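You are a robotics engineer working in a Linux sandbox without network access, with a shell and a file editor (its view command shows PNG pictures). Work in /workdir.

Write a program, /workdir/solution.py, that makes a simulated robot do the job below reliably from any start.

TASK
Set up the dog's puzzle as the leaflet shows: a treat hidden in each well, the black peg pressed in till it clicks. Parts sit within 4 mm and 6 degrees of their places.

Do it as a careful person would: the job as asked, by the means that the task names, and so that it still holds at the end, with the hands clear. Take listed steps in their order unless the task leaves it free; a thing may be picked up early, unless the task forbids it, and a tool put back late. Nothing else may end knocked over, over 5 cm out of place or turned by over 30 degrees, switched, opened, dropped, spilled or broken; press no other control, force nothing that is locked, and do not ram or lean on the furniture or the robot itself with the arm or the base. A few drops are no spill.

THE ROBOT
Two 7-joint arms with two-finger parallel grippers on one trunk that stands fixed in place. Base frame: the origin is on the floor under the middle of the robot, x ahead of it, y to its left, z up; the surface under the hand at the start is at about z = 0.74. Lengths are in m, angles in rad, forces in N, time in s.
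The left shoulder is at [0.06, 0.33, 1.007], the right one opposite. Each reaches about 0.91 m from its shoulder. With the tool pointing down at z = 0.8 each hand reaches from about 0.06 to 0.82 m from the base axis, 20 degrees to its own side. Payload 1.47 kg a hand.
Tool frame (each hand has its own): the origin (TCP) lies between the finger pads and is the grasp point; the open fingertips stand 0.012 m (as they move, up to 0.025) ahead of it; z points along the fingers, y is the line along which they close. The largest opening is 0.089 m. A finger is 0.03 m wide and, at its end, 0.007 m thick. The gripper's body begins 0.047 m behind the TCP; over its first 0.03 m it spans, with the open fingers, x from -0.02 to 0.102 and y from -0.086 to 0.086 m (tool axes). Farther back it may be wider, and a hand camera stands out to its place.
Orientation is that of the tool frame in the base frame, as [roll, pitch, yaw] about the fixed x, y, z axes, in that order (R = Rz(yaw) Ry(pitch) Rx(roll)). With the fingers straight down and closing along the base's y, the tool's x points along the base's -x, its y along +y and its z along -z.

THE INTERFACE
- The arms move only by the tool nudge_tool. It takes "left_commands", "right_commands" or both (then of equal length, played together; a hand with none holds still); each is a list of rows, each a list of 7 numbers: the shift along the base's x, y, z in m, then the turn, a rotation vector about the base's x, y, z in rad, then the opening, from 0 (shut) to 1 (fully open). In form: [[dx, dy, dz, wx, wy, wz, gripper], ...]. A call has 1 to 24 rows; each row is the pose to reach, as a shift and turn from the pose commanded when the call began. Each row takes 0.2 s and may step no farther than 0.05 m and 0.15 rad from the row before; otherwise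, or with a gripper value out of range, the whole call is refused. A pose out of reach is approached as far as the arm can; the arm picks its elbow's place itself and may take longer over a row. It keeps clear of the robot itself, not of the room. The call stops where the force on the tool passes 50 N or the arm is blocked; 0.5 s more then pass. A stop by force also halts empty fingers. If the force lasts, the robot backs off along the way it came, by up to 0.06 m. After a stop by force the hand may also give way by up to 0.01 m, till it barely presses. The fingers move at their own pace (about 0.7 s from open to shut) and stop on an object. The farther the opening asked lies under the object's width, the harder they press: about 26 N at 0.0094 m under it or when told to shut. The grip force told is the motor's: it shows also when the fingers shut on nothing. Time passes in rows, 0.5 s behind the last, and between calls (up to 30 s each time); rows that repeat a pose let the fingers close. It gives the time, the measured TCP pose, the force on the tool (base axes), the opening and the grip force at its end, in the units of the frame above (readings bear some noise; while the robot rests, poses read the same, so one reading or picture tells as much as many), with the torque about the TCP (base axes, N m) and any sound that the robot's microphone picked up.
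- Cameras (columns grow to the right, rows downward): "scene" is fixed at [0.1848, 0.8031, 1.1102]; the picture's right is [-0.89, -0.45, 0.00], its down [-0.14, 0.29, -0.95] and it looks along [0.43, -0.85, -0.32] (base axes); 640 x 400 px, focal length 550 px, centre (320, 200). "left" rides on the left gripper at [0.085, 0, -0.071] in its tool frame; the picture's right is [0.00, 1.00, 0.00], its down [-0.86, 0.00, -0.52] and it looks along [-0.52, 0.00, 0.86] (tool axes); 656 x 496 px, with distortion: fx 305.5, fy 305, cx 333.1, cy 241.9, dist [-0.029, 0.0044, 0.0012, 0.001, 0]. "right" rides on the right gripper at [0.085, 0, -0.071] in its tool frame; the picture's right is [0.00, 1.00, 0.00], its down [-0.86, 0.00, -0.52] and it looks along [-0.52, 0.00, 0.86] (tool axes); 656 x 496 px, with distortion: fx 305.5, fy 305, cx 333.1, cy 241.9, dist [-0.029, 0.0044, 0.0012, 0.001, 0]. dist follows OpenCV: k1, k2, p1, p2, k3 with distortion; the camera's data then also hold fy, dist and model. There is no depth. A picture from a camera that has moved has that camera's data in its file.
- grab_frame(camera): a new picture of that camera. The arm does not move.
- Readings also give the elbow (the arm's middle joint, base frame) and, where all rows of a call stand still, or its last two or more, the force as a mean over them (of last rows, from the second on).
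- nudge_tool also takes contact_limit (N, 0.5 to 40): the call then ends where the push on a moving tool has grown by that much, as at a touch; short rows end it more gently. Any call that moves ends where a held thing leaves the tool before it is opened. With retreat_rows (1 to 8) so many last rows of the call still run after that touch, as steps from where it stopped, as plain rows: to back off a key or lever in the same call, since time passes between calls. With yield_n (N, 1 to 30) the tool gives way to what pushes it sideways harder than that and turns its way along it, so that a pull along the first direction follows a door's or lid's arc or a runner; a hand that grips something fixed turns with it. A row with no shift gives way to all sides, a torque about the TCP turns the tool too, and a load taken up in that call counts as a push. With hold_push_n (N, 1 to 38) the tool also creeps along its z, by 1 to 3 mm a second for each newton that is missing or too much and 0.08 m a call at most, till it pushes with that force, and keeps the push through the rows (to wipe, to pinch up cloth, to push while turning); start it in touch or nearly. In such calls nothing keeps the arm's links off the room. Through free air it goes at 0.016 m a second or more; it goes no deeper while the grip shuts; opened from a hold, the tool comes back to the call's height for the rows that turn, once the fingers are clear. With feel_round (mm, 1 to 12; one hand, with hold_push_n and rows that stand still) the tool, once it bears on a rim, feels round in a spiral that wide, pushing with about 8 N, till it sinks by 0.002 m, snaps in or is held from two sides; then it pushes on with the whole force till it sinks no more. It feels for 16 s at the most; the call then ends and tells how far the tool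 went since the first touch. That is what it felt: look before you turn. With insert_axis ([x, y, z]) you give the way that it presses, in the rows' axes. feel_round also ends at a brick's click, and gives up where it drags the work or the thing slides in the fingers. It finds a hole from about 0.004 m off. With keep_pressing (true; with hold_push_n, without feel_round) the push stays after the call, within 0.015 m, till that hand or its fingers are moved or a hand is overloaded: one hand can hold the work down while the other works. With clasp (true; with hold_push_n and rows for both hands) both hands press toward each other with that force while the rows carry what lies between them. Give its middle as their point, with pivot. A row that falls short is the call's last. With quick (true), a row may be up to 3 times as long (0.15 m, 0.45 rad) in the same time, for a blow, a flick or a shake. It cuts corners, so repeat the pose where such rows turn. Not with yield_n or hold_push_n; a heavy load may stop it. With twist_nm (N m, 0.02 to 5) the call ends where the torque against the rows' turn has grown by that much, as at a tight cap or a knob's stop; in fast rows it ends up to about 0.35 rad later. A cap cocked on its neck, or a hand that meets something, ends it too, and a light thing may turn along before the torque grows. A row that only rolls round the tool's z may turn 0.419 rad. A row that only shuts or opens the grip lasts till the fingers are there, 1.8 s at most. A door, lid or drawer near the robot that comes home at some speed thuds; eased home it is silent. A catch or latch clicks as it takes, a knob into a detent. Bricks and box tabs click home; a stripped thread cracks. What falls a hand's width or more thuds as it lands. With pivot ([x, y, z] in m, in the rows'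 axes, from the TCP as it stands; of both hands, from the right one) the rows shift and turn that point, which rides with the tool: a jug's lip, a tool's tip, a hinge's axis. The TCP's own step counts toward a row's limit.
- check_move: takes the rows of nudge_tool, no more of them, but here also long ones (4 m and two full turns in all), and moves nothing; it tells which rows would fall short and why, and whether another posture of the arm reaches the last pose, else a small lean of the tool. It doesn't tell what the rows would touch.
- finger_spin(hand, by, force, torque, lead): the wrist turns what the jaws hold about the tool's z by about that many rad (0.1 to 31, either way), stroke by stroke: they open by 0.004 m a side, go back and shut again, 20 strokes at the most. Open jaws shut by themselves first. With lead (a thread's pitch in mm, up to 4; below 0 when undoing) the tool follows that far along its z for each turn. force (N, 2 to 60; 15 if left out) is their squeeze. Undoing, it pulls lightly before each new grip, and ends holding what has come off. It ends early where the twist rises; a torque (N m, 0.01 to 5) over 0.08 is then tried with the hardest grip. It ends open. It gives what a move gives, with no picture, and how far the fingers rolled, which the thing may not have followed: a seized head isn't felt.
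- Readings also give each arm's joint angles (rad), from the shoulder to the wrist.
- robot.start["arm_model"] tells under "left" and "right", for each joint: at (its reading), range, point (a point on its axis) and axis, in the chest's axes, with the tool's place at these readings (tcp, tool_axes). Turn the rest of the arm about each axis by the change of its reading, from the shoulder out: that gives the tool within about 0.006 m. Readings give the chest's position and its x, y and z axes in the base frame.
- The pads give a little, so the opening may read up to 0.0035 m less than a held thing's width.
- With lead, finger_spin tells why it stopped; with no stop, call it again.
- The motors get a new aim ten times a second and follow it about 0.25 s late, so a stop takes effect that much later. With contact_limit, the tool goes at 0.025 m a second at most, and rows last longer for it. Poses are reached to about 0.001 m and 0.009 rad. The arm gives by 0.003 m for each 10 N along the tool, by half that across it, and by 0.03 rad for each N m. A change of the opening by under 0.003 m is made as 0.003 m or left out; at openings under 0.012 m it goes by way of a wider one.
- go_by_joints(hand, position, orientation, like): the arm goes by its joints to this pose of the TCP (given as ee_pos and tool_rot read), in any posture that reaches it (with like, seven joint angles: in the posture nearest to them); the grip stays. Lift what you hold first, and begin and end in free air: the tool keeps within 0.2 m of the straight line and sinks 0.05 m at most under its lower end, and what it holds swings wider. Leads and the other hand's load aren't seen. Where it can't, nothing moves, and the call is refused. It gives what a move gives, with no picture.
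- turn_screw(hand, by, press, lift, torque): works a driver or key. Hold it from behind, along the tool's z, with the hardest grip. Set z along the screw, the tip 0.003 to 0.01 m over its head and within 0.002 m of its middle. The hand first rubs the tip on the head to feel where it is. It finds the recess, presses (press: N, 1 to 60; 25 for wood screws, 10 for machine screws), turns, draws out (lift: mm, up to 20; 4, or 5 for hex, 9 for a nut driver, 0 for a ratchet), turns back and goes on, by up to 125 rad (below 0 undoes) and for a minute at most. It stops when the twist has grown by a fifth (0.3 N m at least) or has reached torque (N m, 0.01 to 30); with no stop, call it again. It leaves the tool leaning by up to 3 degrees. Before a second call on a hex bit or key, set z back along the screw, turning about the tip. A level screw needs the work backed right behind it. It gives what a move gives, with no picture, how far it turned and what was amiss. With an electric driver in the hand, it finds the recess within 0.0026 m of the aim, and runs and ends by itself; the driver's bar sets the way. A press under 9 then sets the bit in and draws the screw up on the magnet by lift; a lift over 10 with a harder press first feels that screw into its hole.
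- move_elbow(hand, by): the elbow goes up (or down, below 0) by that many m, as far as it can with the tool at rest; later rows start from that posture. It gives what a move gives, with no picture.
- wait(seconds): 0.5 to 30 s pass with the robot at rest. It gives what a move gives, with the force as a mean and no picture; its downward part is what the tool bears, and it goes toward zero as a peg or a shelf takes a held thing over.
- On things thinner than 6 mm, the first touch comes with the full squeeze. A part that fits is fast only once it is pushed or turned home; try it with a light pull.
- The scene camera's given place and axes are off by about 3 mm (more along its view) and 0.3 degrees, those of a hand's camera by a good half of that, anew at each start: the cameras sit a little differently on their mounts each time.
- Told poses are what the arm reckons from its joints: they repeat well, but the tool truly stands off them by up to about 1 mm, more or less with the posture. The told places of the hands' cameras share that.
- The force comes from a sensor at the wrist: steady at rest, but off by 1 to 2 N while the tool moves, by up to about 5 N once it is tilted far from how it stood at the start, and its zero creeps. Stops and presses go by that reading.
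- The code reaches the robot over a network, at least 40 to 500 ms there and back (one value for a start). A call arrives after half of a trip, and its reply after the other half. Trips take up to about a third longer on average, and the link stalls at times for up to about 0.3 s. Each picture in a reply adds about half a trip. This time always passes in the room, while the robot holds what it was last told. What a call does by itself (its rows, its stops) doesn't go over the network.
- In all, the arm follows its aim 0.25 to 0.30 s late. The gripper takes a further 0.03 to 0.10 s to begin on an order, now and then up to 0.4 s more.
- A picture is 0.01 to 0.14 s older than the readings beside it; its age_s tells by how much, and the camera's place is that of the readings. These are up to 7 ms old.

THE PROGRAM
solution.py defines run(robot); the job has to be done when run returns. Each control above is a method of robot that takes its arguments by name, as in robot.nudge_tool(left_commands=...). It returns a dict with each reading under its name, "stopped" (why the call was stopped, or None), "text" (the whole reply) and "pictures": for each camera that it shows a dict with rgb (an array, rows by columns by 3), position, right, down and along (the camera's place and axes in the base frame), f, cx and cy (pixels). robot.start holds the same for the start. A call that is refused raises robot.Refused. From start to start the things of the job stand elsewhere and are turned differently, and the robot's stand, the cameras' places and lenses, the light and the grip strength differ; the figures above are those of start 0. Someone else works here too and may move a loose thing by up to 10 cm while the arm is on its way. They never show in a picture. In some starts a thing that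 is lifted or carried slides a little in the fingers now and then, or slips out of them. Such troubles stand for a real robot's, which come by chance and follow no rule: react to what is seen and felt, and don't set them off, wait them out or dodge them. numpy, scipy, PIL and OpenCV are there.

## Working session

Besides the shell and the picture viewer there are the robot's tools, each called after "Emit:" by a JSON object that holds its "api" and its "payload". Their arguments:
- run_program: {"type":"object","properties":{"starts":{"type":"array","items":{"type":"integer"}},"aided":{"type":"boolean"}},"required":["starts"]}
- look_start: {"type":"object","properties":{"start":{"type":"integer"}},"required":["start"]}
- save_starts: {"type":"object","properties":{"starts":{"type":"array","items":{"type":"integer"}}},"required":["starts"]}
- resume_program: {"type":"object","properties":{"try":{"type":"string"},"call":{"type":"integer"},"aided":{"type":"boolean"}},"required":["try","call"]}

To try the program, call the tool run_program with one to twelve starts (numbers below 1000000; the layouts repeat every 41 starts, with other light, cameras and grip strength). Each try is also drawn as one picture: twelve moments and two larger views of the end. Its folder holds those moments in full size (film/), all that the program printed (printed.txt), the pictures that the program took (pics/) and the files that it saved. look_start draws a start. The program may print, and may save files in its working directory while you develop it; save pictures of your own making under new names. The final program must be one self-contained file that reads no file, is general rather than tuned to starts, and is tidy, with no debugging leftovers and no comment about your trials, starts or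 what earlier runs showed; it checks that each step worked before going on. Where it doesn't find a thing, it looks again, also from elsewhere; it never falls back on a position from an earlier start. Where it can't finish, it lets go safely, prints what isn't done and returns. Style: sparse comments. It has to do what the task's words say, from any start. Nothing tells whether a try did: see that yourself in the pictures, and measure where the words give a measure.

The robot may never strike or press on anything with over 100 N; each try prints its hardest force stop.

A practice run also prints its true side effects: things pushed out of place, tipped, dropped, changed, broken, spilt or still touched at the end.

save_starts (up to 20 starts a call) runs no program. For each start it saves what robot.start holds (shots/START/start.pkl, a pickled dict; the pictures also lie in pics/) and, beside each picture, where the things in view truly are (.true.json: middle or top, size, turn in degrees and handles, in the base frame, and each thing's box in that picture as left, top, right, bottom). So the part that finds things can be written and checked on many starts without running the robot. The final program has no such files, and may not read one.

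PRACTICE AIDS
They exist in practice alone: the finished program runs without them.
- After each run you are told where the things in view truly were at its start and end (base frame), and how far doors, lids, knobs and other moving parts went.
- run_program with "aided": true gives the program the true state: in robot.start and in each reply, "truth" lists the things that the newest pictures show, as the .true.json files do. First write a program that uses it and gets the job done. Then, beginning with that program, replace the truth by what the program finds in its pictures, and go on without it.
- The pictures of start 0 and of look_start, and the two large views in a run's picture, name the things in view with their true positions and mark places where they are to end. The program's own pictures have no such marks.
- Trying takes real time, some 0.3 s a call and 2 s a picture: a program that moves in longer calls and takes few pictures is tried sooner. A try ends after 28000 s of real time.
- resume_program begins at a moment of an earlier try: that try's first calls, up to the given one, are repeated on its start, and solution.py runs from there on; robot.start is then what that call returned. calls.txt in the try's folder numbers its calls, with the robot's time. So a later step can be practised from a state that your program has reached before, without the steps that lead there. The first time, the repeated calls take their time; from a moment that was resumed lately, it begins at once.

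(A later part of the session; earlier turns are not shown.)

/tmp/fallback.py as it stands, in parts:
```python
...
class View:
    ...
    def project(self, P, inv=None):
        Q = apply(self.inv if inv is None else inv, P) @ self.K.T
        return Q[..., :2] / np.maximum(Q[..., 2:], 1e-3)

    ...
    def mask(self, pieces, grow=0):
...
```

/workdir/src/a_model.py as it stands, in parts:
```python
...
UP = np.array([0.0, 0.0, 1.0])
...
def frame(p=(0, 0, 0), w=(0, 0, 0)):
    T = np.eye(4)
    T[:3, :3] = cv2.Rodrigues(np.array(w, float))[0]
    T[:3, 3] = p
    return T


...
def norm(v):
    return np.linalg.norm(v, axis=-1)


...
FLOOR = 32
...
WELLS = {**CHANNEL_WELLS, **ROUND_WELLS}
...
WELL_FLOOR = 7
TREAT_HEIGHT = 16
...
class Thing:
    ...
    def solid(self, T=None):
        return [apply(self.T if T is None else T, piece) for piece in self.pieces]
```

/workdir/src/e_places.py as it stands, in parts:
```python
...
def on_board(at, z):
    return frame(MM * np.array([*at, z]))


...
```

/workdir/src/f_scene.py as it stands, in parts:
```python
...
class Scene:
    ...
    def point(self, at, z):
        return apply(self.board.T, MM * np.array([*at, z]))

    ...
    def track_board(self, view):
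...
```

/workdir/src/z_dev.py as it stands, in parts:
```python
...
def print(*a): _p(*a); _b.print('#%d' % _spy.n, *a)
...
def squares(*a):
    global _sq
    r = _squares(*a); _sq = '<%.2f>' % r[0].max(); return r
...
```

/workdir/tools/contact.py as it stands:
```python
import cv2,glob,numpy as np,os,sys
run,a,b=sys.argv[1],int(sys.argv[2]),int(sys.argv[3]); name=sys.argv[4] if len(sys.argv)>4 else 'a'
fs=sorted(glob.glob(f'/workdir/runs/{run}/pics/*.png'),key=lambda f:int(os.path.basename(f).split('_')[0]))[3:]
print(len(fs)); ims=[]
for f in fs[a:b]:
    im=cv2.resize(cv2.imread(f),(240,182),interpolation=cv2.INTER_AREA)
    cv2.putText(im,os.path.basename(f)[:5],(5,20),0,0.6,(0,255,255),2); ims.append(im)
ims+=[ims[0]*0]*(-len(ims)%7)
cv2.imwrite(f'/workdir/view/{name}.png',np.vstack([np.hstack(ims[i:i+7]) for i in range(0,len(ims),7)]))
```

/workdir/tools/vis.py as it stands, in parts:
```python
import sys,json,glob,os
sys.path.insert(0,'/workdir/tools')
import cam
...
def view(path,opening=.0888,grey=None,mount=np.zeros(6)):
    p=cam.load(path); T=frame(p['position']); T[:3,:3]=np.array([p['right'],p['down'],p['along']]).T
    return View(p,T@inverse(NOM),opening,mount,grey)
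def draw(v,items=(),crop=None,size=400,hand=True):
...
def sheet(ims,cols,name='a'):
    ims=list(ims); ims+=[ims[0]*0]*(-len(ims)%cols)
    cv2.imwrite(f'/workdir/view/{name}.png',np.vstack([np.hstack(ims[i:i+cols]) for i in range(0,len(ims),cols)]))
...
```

```bash
cd /workdir; grep -v "track_board\|LOOK" runs/042_start4118/log.txt | cut -c1-230 | sed -n '16,200p'
```

```text
right_grip_force: 21.8
right_joint angles: [-0.401, -0.51, -0.007, 2.421, -0.007, 1.234, -0.407]
right_elbow: [-0.0288, -0.2918, 1.2879]
left joints allow a turn about the tool's z of: [2.094, -4.189]
chest position: [-0.0001, 0.0, 1.0071]
chest axes: [[1.0, 0.0001, 0.0], [-0.0001, 1.0, 0.0], [0.0, 0.0, 1.0]]
#1 t569 l rise<park  [822.9 315.8 944.2] F [0.4, -0.2, -0.9] op 88.8/0  
    park FAILED (0.13) 
    survey FAILED (0.13) 
Trying again: the left hand could not get out of the way
#2 t570 l rise<park  [820.9 315.4 955. ] F [0.2, -0.2, -0.8] op 88.8/0  
    park FAILED (0.13) 
    survey FAILED (0.13) 
Trying again: the left hand could not get out of the way
#3 t572 l rise<park  [818.6 315.2 965.4] F [0.2, -0.6, -0.9] op 88.8/0  
#4 t575 l swing_to<park {'hand': 'left'} [ 359.3  459.9 1000.4] F [-0.3, -0.4, -0.1] op 88.8/0  [-0.41 -0.52  0.    2.42  0.    1.23 -0.41]
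#5 t579 r view_of<find_board  [533.5 -35.7 994. ] F [-0.8, 0.2, -0.2] op 88.8/0  [ 0.02  0.02  0.54  2.09 -0.02  0.64  0.02]
#6 t580 r swing_to<view_of {'hand': 'right'} [533.6 -36.1 994. ] F [-0.9, 0.4, -0.3] op 88.8/0  [ 0.02  0.02  0.54  2.09 -0.02  0.64  0.02]
#8 t585 r view_of<calibrate  [541.5  18.9 901.3] F [-0.6, 0.8, -0.6] op 88.8/0  
#10 t590 r view_of<calibrate  [575.3 -15.8 909.8] F [-0.2, 0.8, -0.7] op 88.8/0  [ 0.01  0.61  0.71  1.52 -0.41  1.17  0.24]
#11 t592 r swing_to<view_of {'hand': 'right'} [574.9 -15.9 909.8] F [-0.1, 0.8, -0.6] op 88.8/0  [ 0.54  0.5   0.01  1.53  0.    1.11 -0.01]
#13 t594 r view_of<calibrate  [551.6 -30.7 908.3] F [-0.6, 0.6, -0.3] op 88.8/0  
#15 t599 r view_of<calibrate  [591.2 -62.4 901.5] F [-0.2, 0.7, -0.1] op 88.8/0  
    calibrate [-0.61 -2.95 -2.6   0.02 -0.48 -0.25]
#17 t603 r park<view_of  [ 359.4 -460.2 1000.3] F [0.1, 0.8, -0.6] op 88.8/0  
#18 t608 l view_of<calibrate  [596.   23.  903.1] F [-0.1, -0.2, -0.6] op 88.8/0  
#20 t613 l view_of<calibrate  [578.1 -22.1 911.1] F [-0.1, -0.4, -0.1] op 88.8/0  
#22 t615 l view_of<calibrate  [555.4  -7.  910.8] F [0.2, -0.3, -0.4] op 88.8/0  
#24 t620 l view_of<calibrate  [542.7 -55.9 903.8] F [0.2, -0.4, 0.4] op 88.8/0  
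    calibrate [ 0.04 -1.7  -2.18  1.24  0.5   0.04]
#26 t624 l view_of<survey  [ 406.   233.  1001.3] F [0.4, -0.5, -0.1] op 88.8/0  [ 0.9  -0.83 -0.54  2.66 -0.59  0.9   0.46]
#27 t626 l swing_to<view_of {'hand': 'left'} [ 405.5  232.9 1001.4] F [0.5, -0.5, -0.3] op 88.8/0  [ 0.28 -0.71  0.    2.69 -0.01  0.77  0.01]
#29 t630 l view_of<survey  [ 735.2  227.2 1001.7] F [0.3, -0.2, -0.2] op 88.8/0  
#31 t634 l park<view_of  [ 360.3  459.9 1000. ] F [0.3, -0.4, -0.1] op 88.8/0  
#32 t638 r view_of<survey  [ 735.  -301.3 1001.2] F [-1.4, 0.5, -0.9] op 88.8/0  
#34 t642 r view_of<survey  [ 404.7 -347.6 1000.9] F [-1.0, 0.4, -0.4] op 88.8/0  
#36 t646 r view_of<survey  [ 510.4  -72.2 1001.2] F [-0.8, 0.0, -0.4] op 88.8/0  
#38 t651 r park<view_of  [ 359.6 -460.5 1000.6] F [-0.3, 0.8, -0.7] op 88.8/0  
#39 t654 l view_of<survey  [ 355.8  430.6 1001.8] F [0.3, -0.2, -0.4] op 88.8/0  
#41 t657 l park<view_of  [ 360.5  460.5 1000.4] F [0.0, -0.5, -0.3] op 88.8/0  [ 0.23 -0.6  -0.53  2.41 -0.3   1.28 -1.12]
#42 t659 l swing_to<park {'hand': 'left'} [ 360.4  460.4 1000.6] F [0.2, -0.5, -0.2] op 88.8/0  [-0.4  -0.51 -0.01  2.42 -0.    1.23 -1.41]
#43 t662 r view_of<survey  [ 557.7 -504.9 1001.4] F [-0.7, 0.7, -0.5] op 88.8/0  
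    survey 0.00 board [571.56 -18.66 763.02] yaw 21.2 lean 0.0 | err [-1.44  0.34  0.02] yaw 21.0 tilt 0
      0.00 leaflet [865.31  45.43 870.5 ] yaw -1.7 lean 0.0
      0.92 peg block [ 705.17 -322.74  748.33] yaw 0.2 lean 0.0 | err [-1.83  0.26 -0.67] yaw -90.0 tilt 0
      0.95 red lid [955.09 322.05 758.93] yaw -4.3 lean 0.0 | err [ 0.09  1.05 -0.07] yaw -146.0 tilt 0
    seated False red lid [955.09 322.05 758.93] yaw -4.3 lean 0.0 | err [ 0.09  1.05 -0.07] yaw -146.0 tilt 0
#45 t670 r park<view_of  [ 360.1 -460.  1000.4] F [-0.4, 0.5, -0.6] op 88.8/0  
#46 t674 l view_of<locate  [868.7 370.1 872.4] F [0.6, -0.5, -0.6] op 88.8/0  
    lid_shows False None
#48 t677 l view_of<examine  [877.7 364.4 827.3] F [0.5, -0.4, -0.9] op 88.8/0  
#50 t679 l view_of<examine  [877.6 364.4 827.3] F [0.7, -0.6, -0.6] op 88.8/0  
#52 t681 l view_of<examine  [877.6 363.2 827.1] F [0.4, -0.1, -0.5] op 88.8/0  
    examine True [0.98] red lid [955.34 320.61 756.53] yaw 0.7 lean 0.0 | err [ 0.34 -0.39 -2.47] yaw -146.0 tilt 0
    plan None red lid cost inf None
    stages [0.56 0.6  0.68 1.05 1.2  1.21]
    plan None red lid cost inf None
#54 t699 l fetch<dislodge  [885.8 327.4 820.6] F [0.5, -0.3, -1.0] op 33.7/0  [-0.01  1.11  0.01  1.04  0.63  0.35 -0.85]
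#55 t705 l fetch<dislodge {'contact_limit': 4} [935.  327.5 778.7] F [0.7, -0.7, -0.3] op 33.7/0  [-0.08  1.64  0.45  0.36  0.37  0.26 -0.97]
#56 t706 l grip<fetch  [935.1 327.9 779. ] F [0.5, -0.5, -0.3] op 19.5/27  [-0.09  1.64  0.45  0.36  0.37  0.26 -0.97]
#57 t710 l fetch<dislodge {'contact_limit': 6} [886.4 329.  785.6] F [2.4, -0.6, 4.1] op 19.1/28  [-0.11  1.19  0.18  1.03  0.43  0.26 -0.78]
#58 t713 l grip<fetch  [886.  329.3 785.9] F [0.6, -0.5, -0.6] op 43.9/0  [-0.11  1.18  0.18  1.03  0.43  0.26 -0.78]
#59 t715 l rise<fetch  [884.4 328.4 861.7] F [0.7, -0.4, -0.7] op 43.9/0  [-0.09  1.03  0.13  1.09  0.41  0.37 -0.71]
Trying again: there is no way to bring the red lid
    seated False red lid [955.34 320.61 756.53] yaw 0.7 lean 0.0 | err [47.34 -1.39 -2.47] yaw -147.0 tilt 0
#60 t717 l view_of<locate  [869.9 369.3 872.2] F [0.6, -0.6, -1.1] op 88.8/0  
    lid_shows False None
#62 t720 l view_of<examine  [847.5 356.2 842.6] F [0.7, -0.4, -0.6] op 88.8/0  
#64 t722 l view_of<examine  [847.5 356.3 842.6] F [0.7, -0.5, -0.7] op 88.8/0  
#66 t724 l view_of<examine  [847.5 356.3 842.6] F [0.7, -0.4, -0.6] op 88.8/0  
    examine True [0.98] red lid [907.88 321.92 757.55] yaw -0.3 lean 0.0 | err [-0.12 -0.08 -1.45] yaw -147.0 tilt 0
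    plan left red lid cost 5.52 [ 0.89  0.33  0.78 -0.52  0.84  0.  ]
#68 t728 l take<bring  [893.1 330.5 832.4] F [1.0, -0.5, -0.8] op 43.6/0  
    sight True [0.98] red lid [907.6  322.21 757.54] yaw -0.4 lean 0.0 | err [-0.4   0.21 -1.46] yaw -147.0 tilt 0
#70 t730 l take<bring  [893.  331.1 804. ] F [0.9, -0.5, -1.1] op 43.6/0  [-0.26  1.24  0.42  0.94  0.43  0.38 -1.12]
#71 t732 l take<bring {'contact_limit': 4} [893.  330.8 781.8] F [1.0, -0.3, -0.9] op 43.6/0  [-0.26  1.29  0.43  0.9   0.42  0.36 -1.14]
#72 t734 l grip<take  [892.9 330.8 781.7] F [0.9, -0.3, -1.0] op 20.8/28  [-0.26  1.29  0.43  0.9   0.42  0.36 -1.14]
#73 t736 l bring<cover {'contact_limit': 8} [893.1 331.1 811.3] F [0.8, -0.5, -1.3] op 20.8/28  [-0.26  1.22  0.42  0.94  0.42  0.39 -1.11]
#74 t740 l hover<set_down  [604.3 193.3 863.2] F [0.6, -0.4, -2.1] op 20.8/28  [-0.85  0.61  0.96  2.05  0.59  0.62 -1.86]
#75 t744 l hover<set_down  [514.2 -88.5 841.6] F [-0.3, -0.6, -1.1] op 20.8/28  [-0.01  1.09  0.85  1.23  0.07  1.31 -1.88]
    sight_load (0.00) grip [ 3.46  0.   19.79] axis [ 0.74  0.   -0.67] red lid [501.13 -99.48 817.47] yaw -110.2 lean 0.1 | err [ 1.13  0.52 -2.53] yaw 104.0 tilt 0
#77 t746 l set_down<bring  [514.8 -88.7 819.4] F [-0.6, -0.3, -1.2] op 20.8/28  [-0.01  1.13  0.84  1.23  0.06  1.28 -1.9 ]
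#78 t748 l set_down<bring {'contact_limit': 4} [515.6 -88.8 811.5] F [-0.4, -0.4, -1.2] op 20.8/28 {'stopped': 'stopped in row 7 (left hand): the force on the tool changed by as much as was asked'} [ 0.01  1.15  0.83  1.21  0.05  
#79 t750 l grip<set_down  [515.7 -88.7 811.5] F [-0.5, -0.5, -1.1] op 20.8/28  [ 0.01  1.15  0.83  1.21  0.05  1.29 -1.91]
#80 t767 l set_down<bring {'hold_push_n': 8, 'insert_axis': [0, 0, -1], 'feel_round': 4} [511.8 -86.  806.2] F [8.3, 2.5, 8.3] op 20.8/28 {'the left tool went since the first touch': [-0.0041, 0.0028, -0.0002]} [-0.02  1.12  0.83 
#81 t768 l set_down<bring  [511.7 -85.9 806.3] F [9.6, 0.7, 5.0] op 20.8/28  [-0.03  1.12  0.83  1.29  0.06  1.21 -1.92]
#82 t770 l grip<release  [511.8 -85.9 806.3] F [-0.3, -0.4, -0.9] op 27.1/0  [-0.03  1.12  0.83  1.29  0.06  1.21 -1.92]
#83 t773 l rise<release  [502.6 -88.5 860.5] F [-0.4, -0.5, -1.0] op 27.7/0  [-0.05  1.03  0.87  1.31  0.09  1.28 -1.87]
    lid_shows True red lid [498.59 -97.35 784.44] yaw 20.6 lean 0.0 | err [-0.41 -0.35  0.44] yaw 104.0 tilt 0
#85 t778 l park<run  [ 359.9  460.  1000.2] F [0.2, -0.6, -0.3] op 27.1/0  
The puzzle is set up.
real 401 cpu 38
```

```bash
cd /workdir && python tools/contact.py 041_start4123 0 63 a; python tools/contact.py 041_start4114 0 49 b
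```

```text
117
73
```

View /workdir/view/a.png

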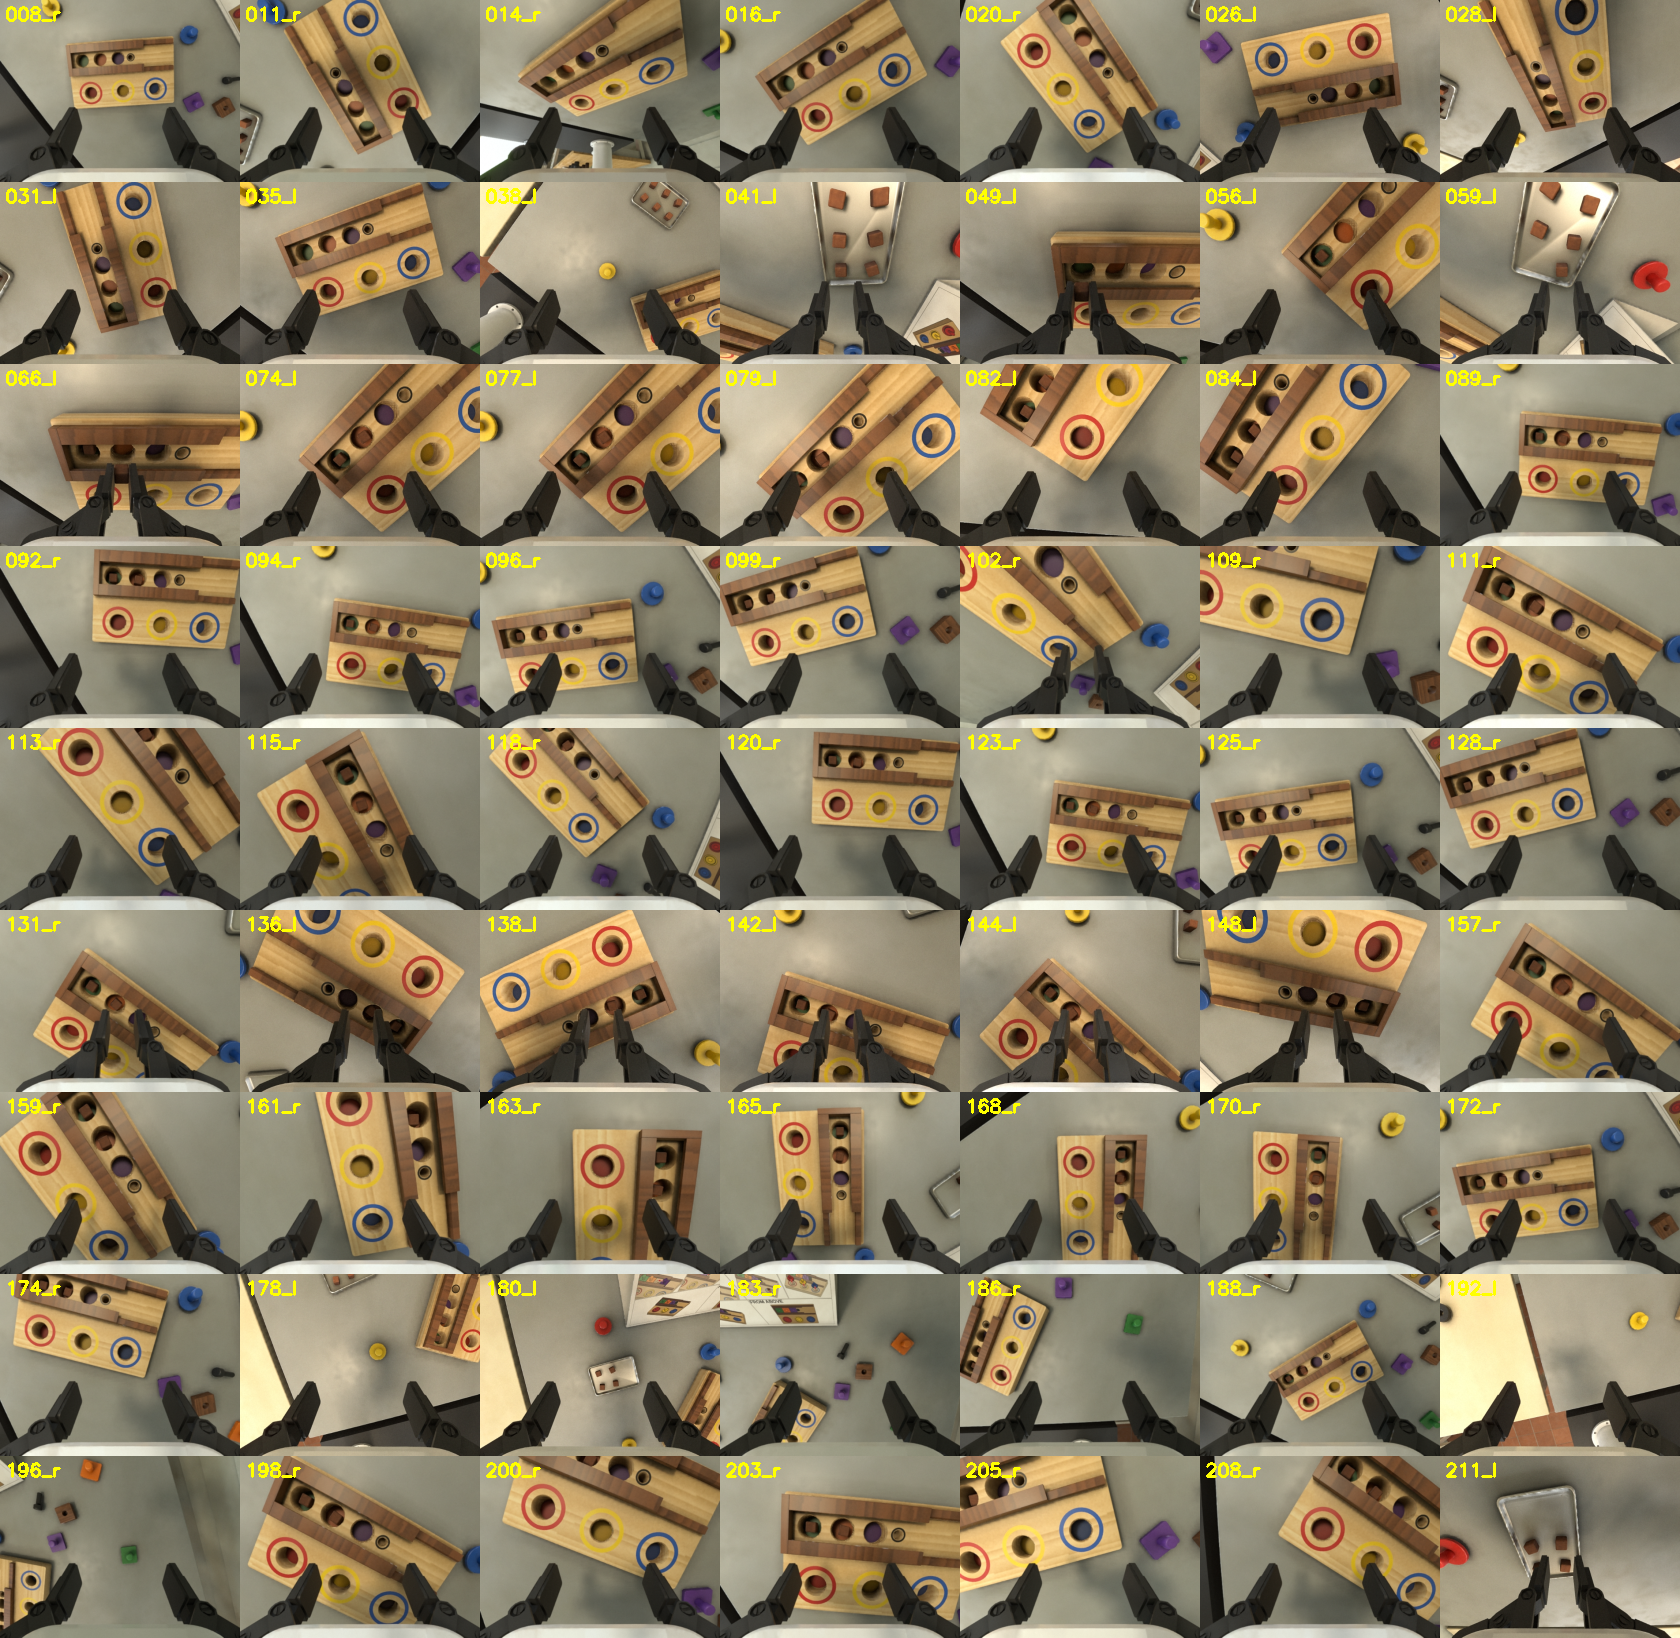

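View /workdir/view/b.png

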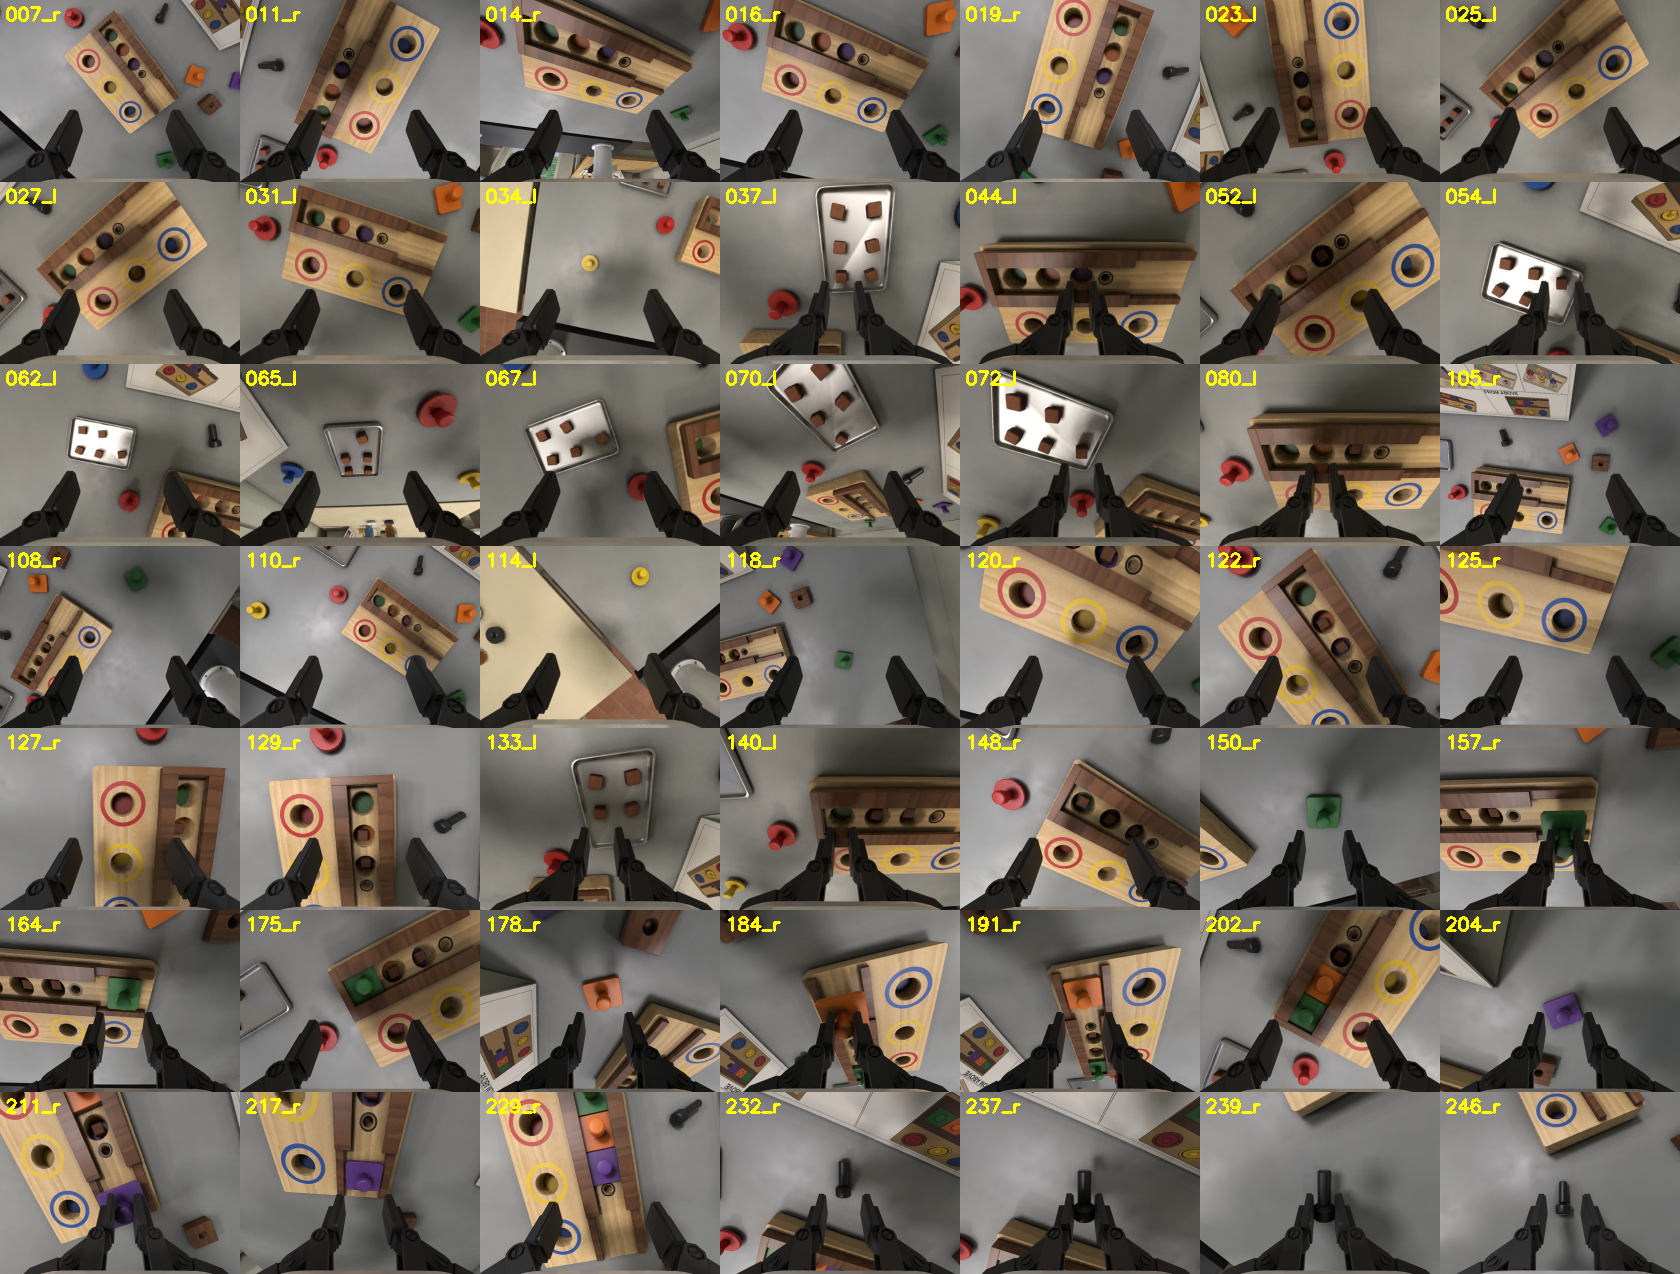

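```bash
cd /workdir && cat src/f_scene.py; grep -n "def squares" -A42 src/c_search.py; sed -n 66,96p runs/041_start4114/calls.txt | tr '\n' ';'; cat runs/041_start4114/pics/080_left.json | tr -d '\n '
```

```text
# ---------------------------------------------------------------- what is where

SURE = {"treat": 0.4, "slider": 0.45, "lid": 0.5, "peg": 0.3, "block": 0.5}
# How far a thing may shift and turn in the fingers, along and about the tool's axes.
PLAY = {"slider": (0.003, 0.001, 0.003, 0.03, 0.04, 0.03), "lid": (0.003, 0.001, 0.003, 0.03, 0.04, 0.03),
        "peg": (0.0015, 0.0007, 0.0015, 0.02, 0.015, 0.02)}


def new_treat():
    return Thing("treat", "treat", "brown")


def in_channel(pose):
    """Whether a slider at this pose on the board lies in the channel, which then sets its height and turn."""
    x, y, z = pose[:3, 3] / MM
    square = lean(pose) < 0.1 and abs(wrap(heading(pose[:3, 0]), PI)) < 0.2
    return z < FLOOR + 6 and (abs(y - CHANNEL_Y) < 12 if x < 65 else square and abs(y - CHANNEL_Y) < 6)


class Scene:
    def __init__(self):
        self.board = Thing("board", "board", "timber")
        self.leaflet = Thing("leaflet", "leaflet", "paper")
        self.block = Thing("peg block", "block", "brown")
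        self.peg = Thing("peg", "peg", "black")
        self.sliders = {c: Thing(c + " slider", "slider", c) for c in CHANNEL_WELLS}
        self.lids = {c: Thing(c + " lid", "lid", c) for c in ROUND_WELLS}
        self.parts = [*self.sliders.values(), *self.lids.values(), self.peg]
        self.treats, self.dish, self.filled = [], [], set()
        self.riding = {}        # what lies on the board, with its pose there

    def things(self, *but):
        every = [self.board, self.leaflet, self.block, *self.parts, *self.treats]
        return [thing for thing in every if thing.T is not None and thing not in but]

    def heights(self, *but):
        return Heights(self.things(*but))

    def solids(self, *but):
        return [piece for thing in self.things(*but) for piece in thing.solid()]

    def look(self, arm):
        view = arm.look()
        if self.board.T is not None:
            view.wood = view.mask(self.board.solid())
        return view

    def point(self, at, z):
        return apply(self.board.T, MM * np.array([*at, z]))

    def over_board(self, p):
        return (abs(apply(inverse(self.board.T), p)[:2]) < BOARD_HALF).all()

    def lookalikes(self, thing):
        """The pieces of other things that have this one's colour."""
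        if thing.kind == "lid":
            return [apply(self.board.T, piece) for piece in ring_pieces(ROUND_WELLS[thing.colour])]
        return self.solids(thing, self.leaflet, *self.parts) if thing.kind == "treat" else []

    def isolate(self, thing, view, T):
        """The picture without the things that may hide part of this one or be taken for it."""
        eye, middle = view.T[:3, 3], apply(T, thing.middle)
        pieces = [piece for piece in self.solids(thing, self.board, self.leaflet)
                  if norm(piece.mean(0) - eye) < norm(middle - eye)]
        if self.over_board(middle) and lean(T) < 0.1 and T[2, 3] < TABLE_Z + (FLOOR + 4) * MM:
            pieces += [apply(self.board.T, rail) for rail in RAILS]
        at, seen_from = apply(inverse(self.board.T), [middle, eye])[:, :2]
        beyond = abs(at) > BOARD_HALF
        if beyond.any() and (seen_from * np.sign(at) < BOARD_HALF)[beyond].all():       # seen across the board
            pieces += self.board.solid()
        return view.without(pieces + self.lookalikes(thing))

    def record(self, thing, T):
        thing.T, thing.missing = T, False
        self.riding.pop(thing, None)
        if self.over_board(thing.centre):
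            pose = inverse(self.board.T) @ T
            if thing.kind == "slider" and in_channel(pose):
                pose = on_board((pose[0, 3] / MM, CHANNEL_Y), FLOOR)
            self.riding[thing], thing.T = pose, self.board.T @ pose

    def set_board(self, T):
        self.board.T = T
        for thing, pose in self.riding.items():
            thing.T = T @ pose

    def track_board(self, view):
        view = view.without(self.solids(self.board, self.leaflet))
        spread = (0.004, 0.004, 0.0007, 0.001, 0.001, 0.02)
        T = fit(self.board, levelled(self.board.T), [view], spread, (10, 6, 3, 3))[0]
        moved = norm(T[:2, 3] - self.board.T[:2, 3]) > 0.002
        self.board.missing = support(self.board, T, view) < (0.42 if moved else 0.25)
        if not self.board.missing:
            self.set_board(T)
        return not self.board.missing

    def seek_board(self, view):
        score, T = spot_board(view)
        if score > 0.6:
            self.set_board(T)
        return score > 0.6 and self.track_board(view)

    def check_board(self, view):
        if not self.track_board(view):
            raise Trouble("the board is not where it was")

    def note(self, view, but=None):
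        """Records the loose things that the picture shows on the table."""
        table = view.without(self.solids(self.block, *self.parts, *self.treats))
        for thing in self.parts + [self.block]:
            if thing in self.riding or thing is but:
                continue
            for score, T in spot(thing, table)[:1]:
                moved = thing.T is not None and 0.01 < norm(apply(T, thing.middle) - thing.centre) < 0.13
                if score > thing.score or (moved and score > SURE[thing.kind] + 0.15):
                    thing.score, thing.T = score, T
        table = view.without(self.solids(*self.treats))
        for treat in [treat for treat in self.treats if treat is not but and treat not in self.riding]:
            if in_sight(treat, treat.T, table) == 1 and overlap(treat, treat.T, [table]) < 0.1:
                self.treats.remove(treat)
        for score, T in spot(new_treat(), table):
            same = [treat for treat in self.treats if norm(treat.T[:2, 3] - T[:2, 3]) < 0.018]
            if not same and score > 0.5:
                same = [new_treat()]
                self.treats += same
            if same and score > same[0].score:
                same[0].score, same[0].T = score, T

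    def note_stray(self, views):
        """Records a treat on the board, where only its shape and height tell it from the wood."""
        ground, others = Heights([self.board, *self.riding]), self.solids(self.board, *self.parts)
        browns = [cv2.blur(view.colour("brown") * ~view.without(others).hidden, (11, 11)) for view in views]

        def likeliest(level, at, span):
            top = self.board.T @ on_board(at, level + TREAT_HEIGHT)
            scores, yaws, (places, *_) = zip(*(squares(view, top, span) for view in views))
            P = apply(top, places)
            scores = np.array(scores) * [v.sample(brown, v.project(P)) > 0.7 for v, brown in zip(views, browns)]
            borne = abs(np.maximum(ground.under(P) - TABLE_Z, FLOOR * MM) - max(level, FLOOR) * MM) < 0.004
            in_well = norm(places[..., None, :2] + MM * (at - np.array([*WELLS.values()]))).min(-1) < 0.014
            agreed = np.sort(scores, 0)[-2] * borne * (in_well == (level < FLOOR))
            i, j = np.unravel_index(agreed.argmax(), agreed.shape)
            yaw = yaws[scores[:, i, j].argmax()][i, j]
            return agreed[i, j], top @ frame(places[i, j] - TREAT_HEIGHT * MM * UP, UP * yaw)

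        found = [likeliest(level, (0, 0), (152, 97)) for level in (FLOOR, 39, 46)]
        for colour in self.filled:
            single, stacked = (likeliest(WELL_FLOOR + by, WELLS[colour], (10, 10)) for by in (0, TREAT_HEIGHT))
            if stacked[0] > single[0] + 0.1:
                found.append(stacked)
        score, T = max(found, key=lambda pair: pair[0])
        if score > 0.1:
            self.treats.append(new_treat())
            self.record(self.treats[-1], T)

    def holds_treat(self, view, colour):
        plane = self.board.T @ on_board(WELLS[colour], WELL_FLOOR + TREAT_HEIGHT)
        scores, _, places = squares(view, plane, (7, 7))
        return scores[norm(places) < 0.0072].max() > 0.19

    def lid_shows(self, view, lid):
        """Whether the lid's colour fills its place and nothing but its ring around that."""
        solid, at = lid.solid(self.board.T @ LID_HOMES[lid.colour]), ROUND_WELLS[lid.colour]
        shown = ~view.without(self.solids(lid, self.board, self.leaflet)).hidden
        inside = view.mask(solid) & shown
        ring, around = (apply(self.board.T, lathe((r, FLOOR), at=at)) for r in (34, 50))
        beside = view.mask([around]) & ~view.mask(solid + [ring], 4) & shown
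        colour = view.colour(lid.colour)
        return colour[inside].sum() - 3 * colour[beside].sum() > 0.6 * inside.sum() > 100

    def sight(self, thing, view):
        """Measures a thing that should show in the picture; tells whether it does."""
        if thing.kind == "treat" and thing in self.riding:
            top = frame(UP * TREAT_HEIGHT * MM)
            scores, yaws, places = squares(view, thing.T @ top, (8, 8))
            k = np.unravel_index(scores.argmax(), scores.shape)
            seen, T = scores[k] > 0.1, thing.T @ frame(places[k], UP * yaws[k])
        else:
            about = frame(thing.centre)
            turn = 0 if thing in self.riding else {"slider": PI / 2, "peg": PI, "treat": PI / 4}.get(thing.kind, 0)
            starts = [about @ frame(w=UP * by) @ inverse(about) @ thing.T for by in {0, turn}]
            views, unmoved = [self.isolate(thing, view, thing.T)], (0, None)
            if thing.kind == "peg":     # its shadow may pass for its outline
                starts = [frame(by * np.cross(UP, T[:3, 2])) @ T for T in starts for by in (0, -0.004, 0.004)]
                unmoved = best_fit(thing, [thing.T], views, FLAT, (4, 3, 3))
            score, T = best_fit(thing, starts, views, FLAT, (12, 8, 5, 3, 3))
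            if unmoved[0] > max(score - 0.08, SURE[thing.kind]):
                score, T = unmoved
            seen = score > SURE[thing.kind]
        if seen:
            self.record(thing, T)
        thing.missing = not seen
        return seen

    def measure(self, thing, near, views):
        """Measures a thing that lies near a point, however it is turned; tells whether it is there."""
        starts = carve(thing, [view.without(self.lookalikes(thing)) for view in views], near)
        middle, reaches = apply(starts[0], thing.middle), (16, 12, 8, 5, 3, 3)
        below = frame((*middle[:2], Heights([self.board]).under(middle)))
        clear = [self.isolate(thing, view, starts[0]) for view in views]
        under_lips = [self.isolate(thing, view, below) for view in views] if thing.kind == "slider" else clear
        score, level = best_fit(thing, [below] + [below @ T for T in resting_poses(thing)], under_lips, LEVEL, reaches)
        if thing.kind == "peg":         # its shadow may pass for its outline
            grounds = [below, frame((*near[:2], Heights([self.board]).under(near)))]
            flat = best_fit(thing, [at @ T for at in grounds for T in resting_poses(thing)], clear, FLAT, reaches)
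            if flat[0] > score - 0.1:
                score, level = flat
        better, askew = best_fit(thing, starts + [level], clear, LOOSE, reaches[1:])
        body = apply(askew, thing.points)
        on_bare_table = body[:, 2].min() < TABLE_Z + 0.002 and score > 0.6
        afloat = self.heights(thing, self.leaflet).gap(body, True) > 0.009
        score, T = (better, askew) if better > score + (0.25 if on_bare_table or afloat else 0.08) else (score, level)
        if thing.kind == "treat":       # a cube, so any face may be its top
            turns = Rotation.create_group("O").as_rotvec()
            T = min((T @ frame(thing.middle, w) @ frame(-thing.middle) for w in turns), key=lean)
        if score > SURE[thing.kind]:
            self.record(thing, T)
            thing.score = 1.0
        return score > SURE[thing.kind]

    def sight_load(self, arm, view):
        """Measures how the held thing sits in the fingers."""
        thing = arm.load
        if thing.kind not in PLAY:
            return
        about = view.tool @ frame(grip_point(thing, arm.held))
        looks, turns, others = thing, [(0, 0, 0)], self.lookalikes(thing)
        if thing.kind == "peg":         # it mirrors the wood's colour, and a knob in shadow is as dark
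            looks = Thing("peg", "peg", "dark")
            others = [piece for part in self.sliders.values() if part in self.riding for piece in part.solid()[1:]]
            turns += [(0, by, 0) for by in (-0.65, -0.5, -0.35, 0.35, 0.5, 0.65)]
            turns += [np.cross((0, by, 0), arm.held[:3, 2]) for by in (-0.24, -0.12, 0.12, 0.24)]
        view, rest = view.without(others), inverse(about) @ view.tool @ arm.held
        fits = [fit(looks, about @ frame(w=turn) @ rest, [view], PLAY[thing.kind], (14, 10, 6, 4, 3, 2), about)
                for turn in turns]
        best = np.argmax([share + 0.2 * (k == 0) for k, (_, share) in enumerate(fits)])
        T, share = fits[best]
        if share > 0.45:
            arm.held = inverse(view.tool) @ T
        thing.T = arm.tool @ arm.held
        if best:
            raise Trouble("the %s has turned in the fingers" % thing.name)

    def offset(self, thing, home):
        """A thing's shift from a pose on the board, in the board's axes."""
        return (inverse(self.board.T @ home) @ thing.T)[:3, 3]
171:def squares(view, T, span):
172-    """How well an even, sharp-edged square like a treat's top shows at each mm of a plane: scores, yaws, places."""
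173-    x, y = np.mgrid[-span[0] - 12:span[0] + 13, -span[1] - 12:span[1] + 13]
174-    places = MM * np.stack([x, y, 0 * x], -1)
175-    image = np.log(view.sample(view.rgb, view.project(apply(T, places))) + 0.04)
176-    u, v = np.mgrid[-12:13, -12:13]
177-    yaws, sides = np.arange(60) * PI / 30, []
178-    for yaw in yaws:
179-        out, along = u * np.cos(yaw) + v * np.sin(yaw), v * np.cos(yaw) - u * np.sin(yaw)
180-        inner, outer = (np.maximum(1 - abs(out - d), 0) * (abs(along) < 5.5) for d in (7, 9.8))
181-        sides.append(norm(cv2.filter2D(image, -1, inner / inner.sum() - outer / outer.sum())))
182-    weakest = np.array(sides).reshape(4, 15, *x.shape).min(0)
183-    mean, power = (cv2.blur(image ** n, (11, 11)) for n in (1, 2))
184-    scores = weakest.max(0) - np.sqrt(np.maximum(power - mean ** 2, 0).sum(-1))
185-    return [result[12:-12, 12:-12] for result in (scores, yaws[weakest.argmax(0)], places)]
186-
187-
188-def on_table(p):
189-    return 0.2 < p[0] < 1.03 and -0.68 < p[1] < 0.6
190-
66 126.4 s nudge_tool;67 127.5 s nudge_tool;68 128.7 s nudge_tool;69 129.6 s nudge_tool;70 130.6 s nudge_tool;71 131.5 s nudge_tool;72 132.5 s nudge_tool;73 133.3 s nudge_tool;74 134.2 s nudge_tool;75 135.1 s nudge_tool;76 136.0 s nudge_tool;77 136.8 s nudge_tool;78 137.7 s nudge_tool;79 138.5 s nudge_tool;80 139.3 s nudge_tool;81 140.7 s nudge_tool;82 143.9 s go_by_joints;83 147.7 s nudge_tool;84 147.8 s grab_frame;85 151.6 s nudge_tool;86 151.6 s grab_frame;87 155.9 s nudge_tool;88 155.9 s grab_frame;89 159.5 s nudge_tool;90 162.1 s nudge_tool;91 162.1 s grab_frame;92 176.9 s nudge_tool;93 179.3 s nudge_tool;94 179.3 s grab_frame;95 183.0 s nudge_tool;96 183.1 s grab_frame;{"position":[0.7058,-0.1211,0.9098],"right":[-0.0916,-0.9958,0.001],"down":[-0.8525,0.079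,0.5167],"along":[-0.5147,0.0464,-0.8561],"f":305.5,"cx":333.1,"cy":241.9,"fy":305.0,"dist":[-0.029,0.0044,0.0012,0.001,0],"model":"radial","age_s":0.019}
```

```bash
cd /workdir && sed -n 50,66p runs/041_start4114/calls.txt | tr '\n' ';'; cat > /tmp/w.py <<'E'
import sys; sys.path.insert(0,'/workdir/tools')
from vis import *
S=Scene(); run='/workdir/runs/041_start4123/pics/'
fs=sorted(glob.glob(run+'*.png'),key=lambda f:int(os.path.basename(f).split('_')[0]))
grey={}
for f in fs[:3]:
    if 'scene' not in f: grey[f.split('_')[-1]]=view(f).grey
ims=[]
for f in fs:
    n=int(os.path.basename(f).split('_')[0])
    if not 50<n<260: continue
    v=view(f,grey=grey.get(f.split('_')[-1])); S.board.T=frame((.4895,-.1005,.74),UP*np.radians(-30))
    if norm(v.T[:2,3]-S.point(WELLS['orange'],FLOOR)[:2])>.07: continue
    v.wood=v.mask(S.board.solid())
    if not S.track_board(v): continue
    out=[]
    for c in ('green','orange','purple'):
        plane=S.board.T@on_board(WELLS[c],WELL_FLOOR+TREAT_HEIGHT); sc,_,pl=squares(v,plane,(7,7)); out.append(sc[norm(pl)<.0072].max())
    p=S.point(WELLS['orange'],FLOOR); d=norm(v.T[:3,3]-p)
    print(n,'%.2f'%d,np.array(out))
    if d<.26:
        im=draw(v,crop=(v.project(p[None])[0],55*.17/d),size=260,hand=False); cv2.putText(im,'%d %.2f'%(n,out[1]),(5,20),0,.6,(0,255,255),2); ims.append(im)
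sheet(ims[:18],6)
E
python /tmp/w.py
```

```text
50 97.2 s grab_frame;51 101.0 s nudge_tool;52 101.1 s grab_frame;53 104.9 s nudge_tool;54 105.0 s grab_frame;55 109.8 s nudge_tool;56 109.9 s grab_frame;57 111.7 s nudge_tool;58 113.7 s nudge_tool;59 114.9 s nudge_tool;60 117.1 s nudge_tool;61 120.0 s nudge_tool;62 120.1 s grab_frame;63 121.6 s nudge_tool;64 123.4 s nudge_tool;65 124.4 s nudge_tool;66 126.4 s nudge_tool;Traceback (most recent call last):
  File "/tmp/w.py", line 7, in <module>
    if 'scene' not in f: grey[f.split('_')[-1]]=view(f).grey
                                                ~~~~^^^
  File "/workdir/tools/vis.py", line 7, in view
    p=cam.load(path); T=frame(p['position']); T[:3,:3]=np.array([p['right'],p['down'],p['along']]).T
  File "/workdir/tools/cam.py", line 3, in load
    d=json.load(open(path+'.json')); d['rgb']=cv2.imread(path+'.png')[:,:,::-1].copy()
                ~~~~^^^^^^^^^^^^^^
FileNotFoundError: [Errno 2] No such file or directory: '/workdir/runs/041_start4123/pics/000_left.png.json'
```

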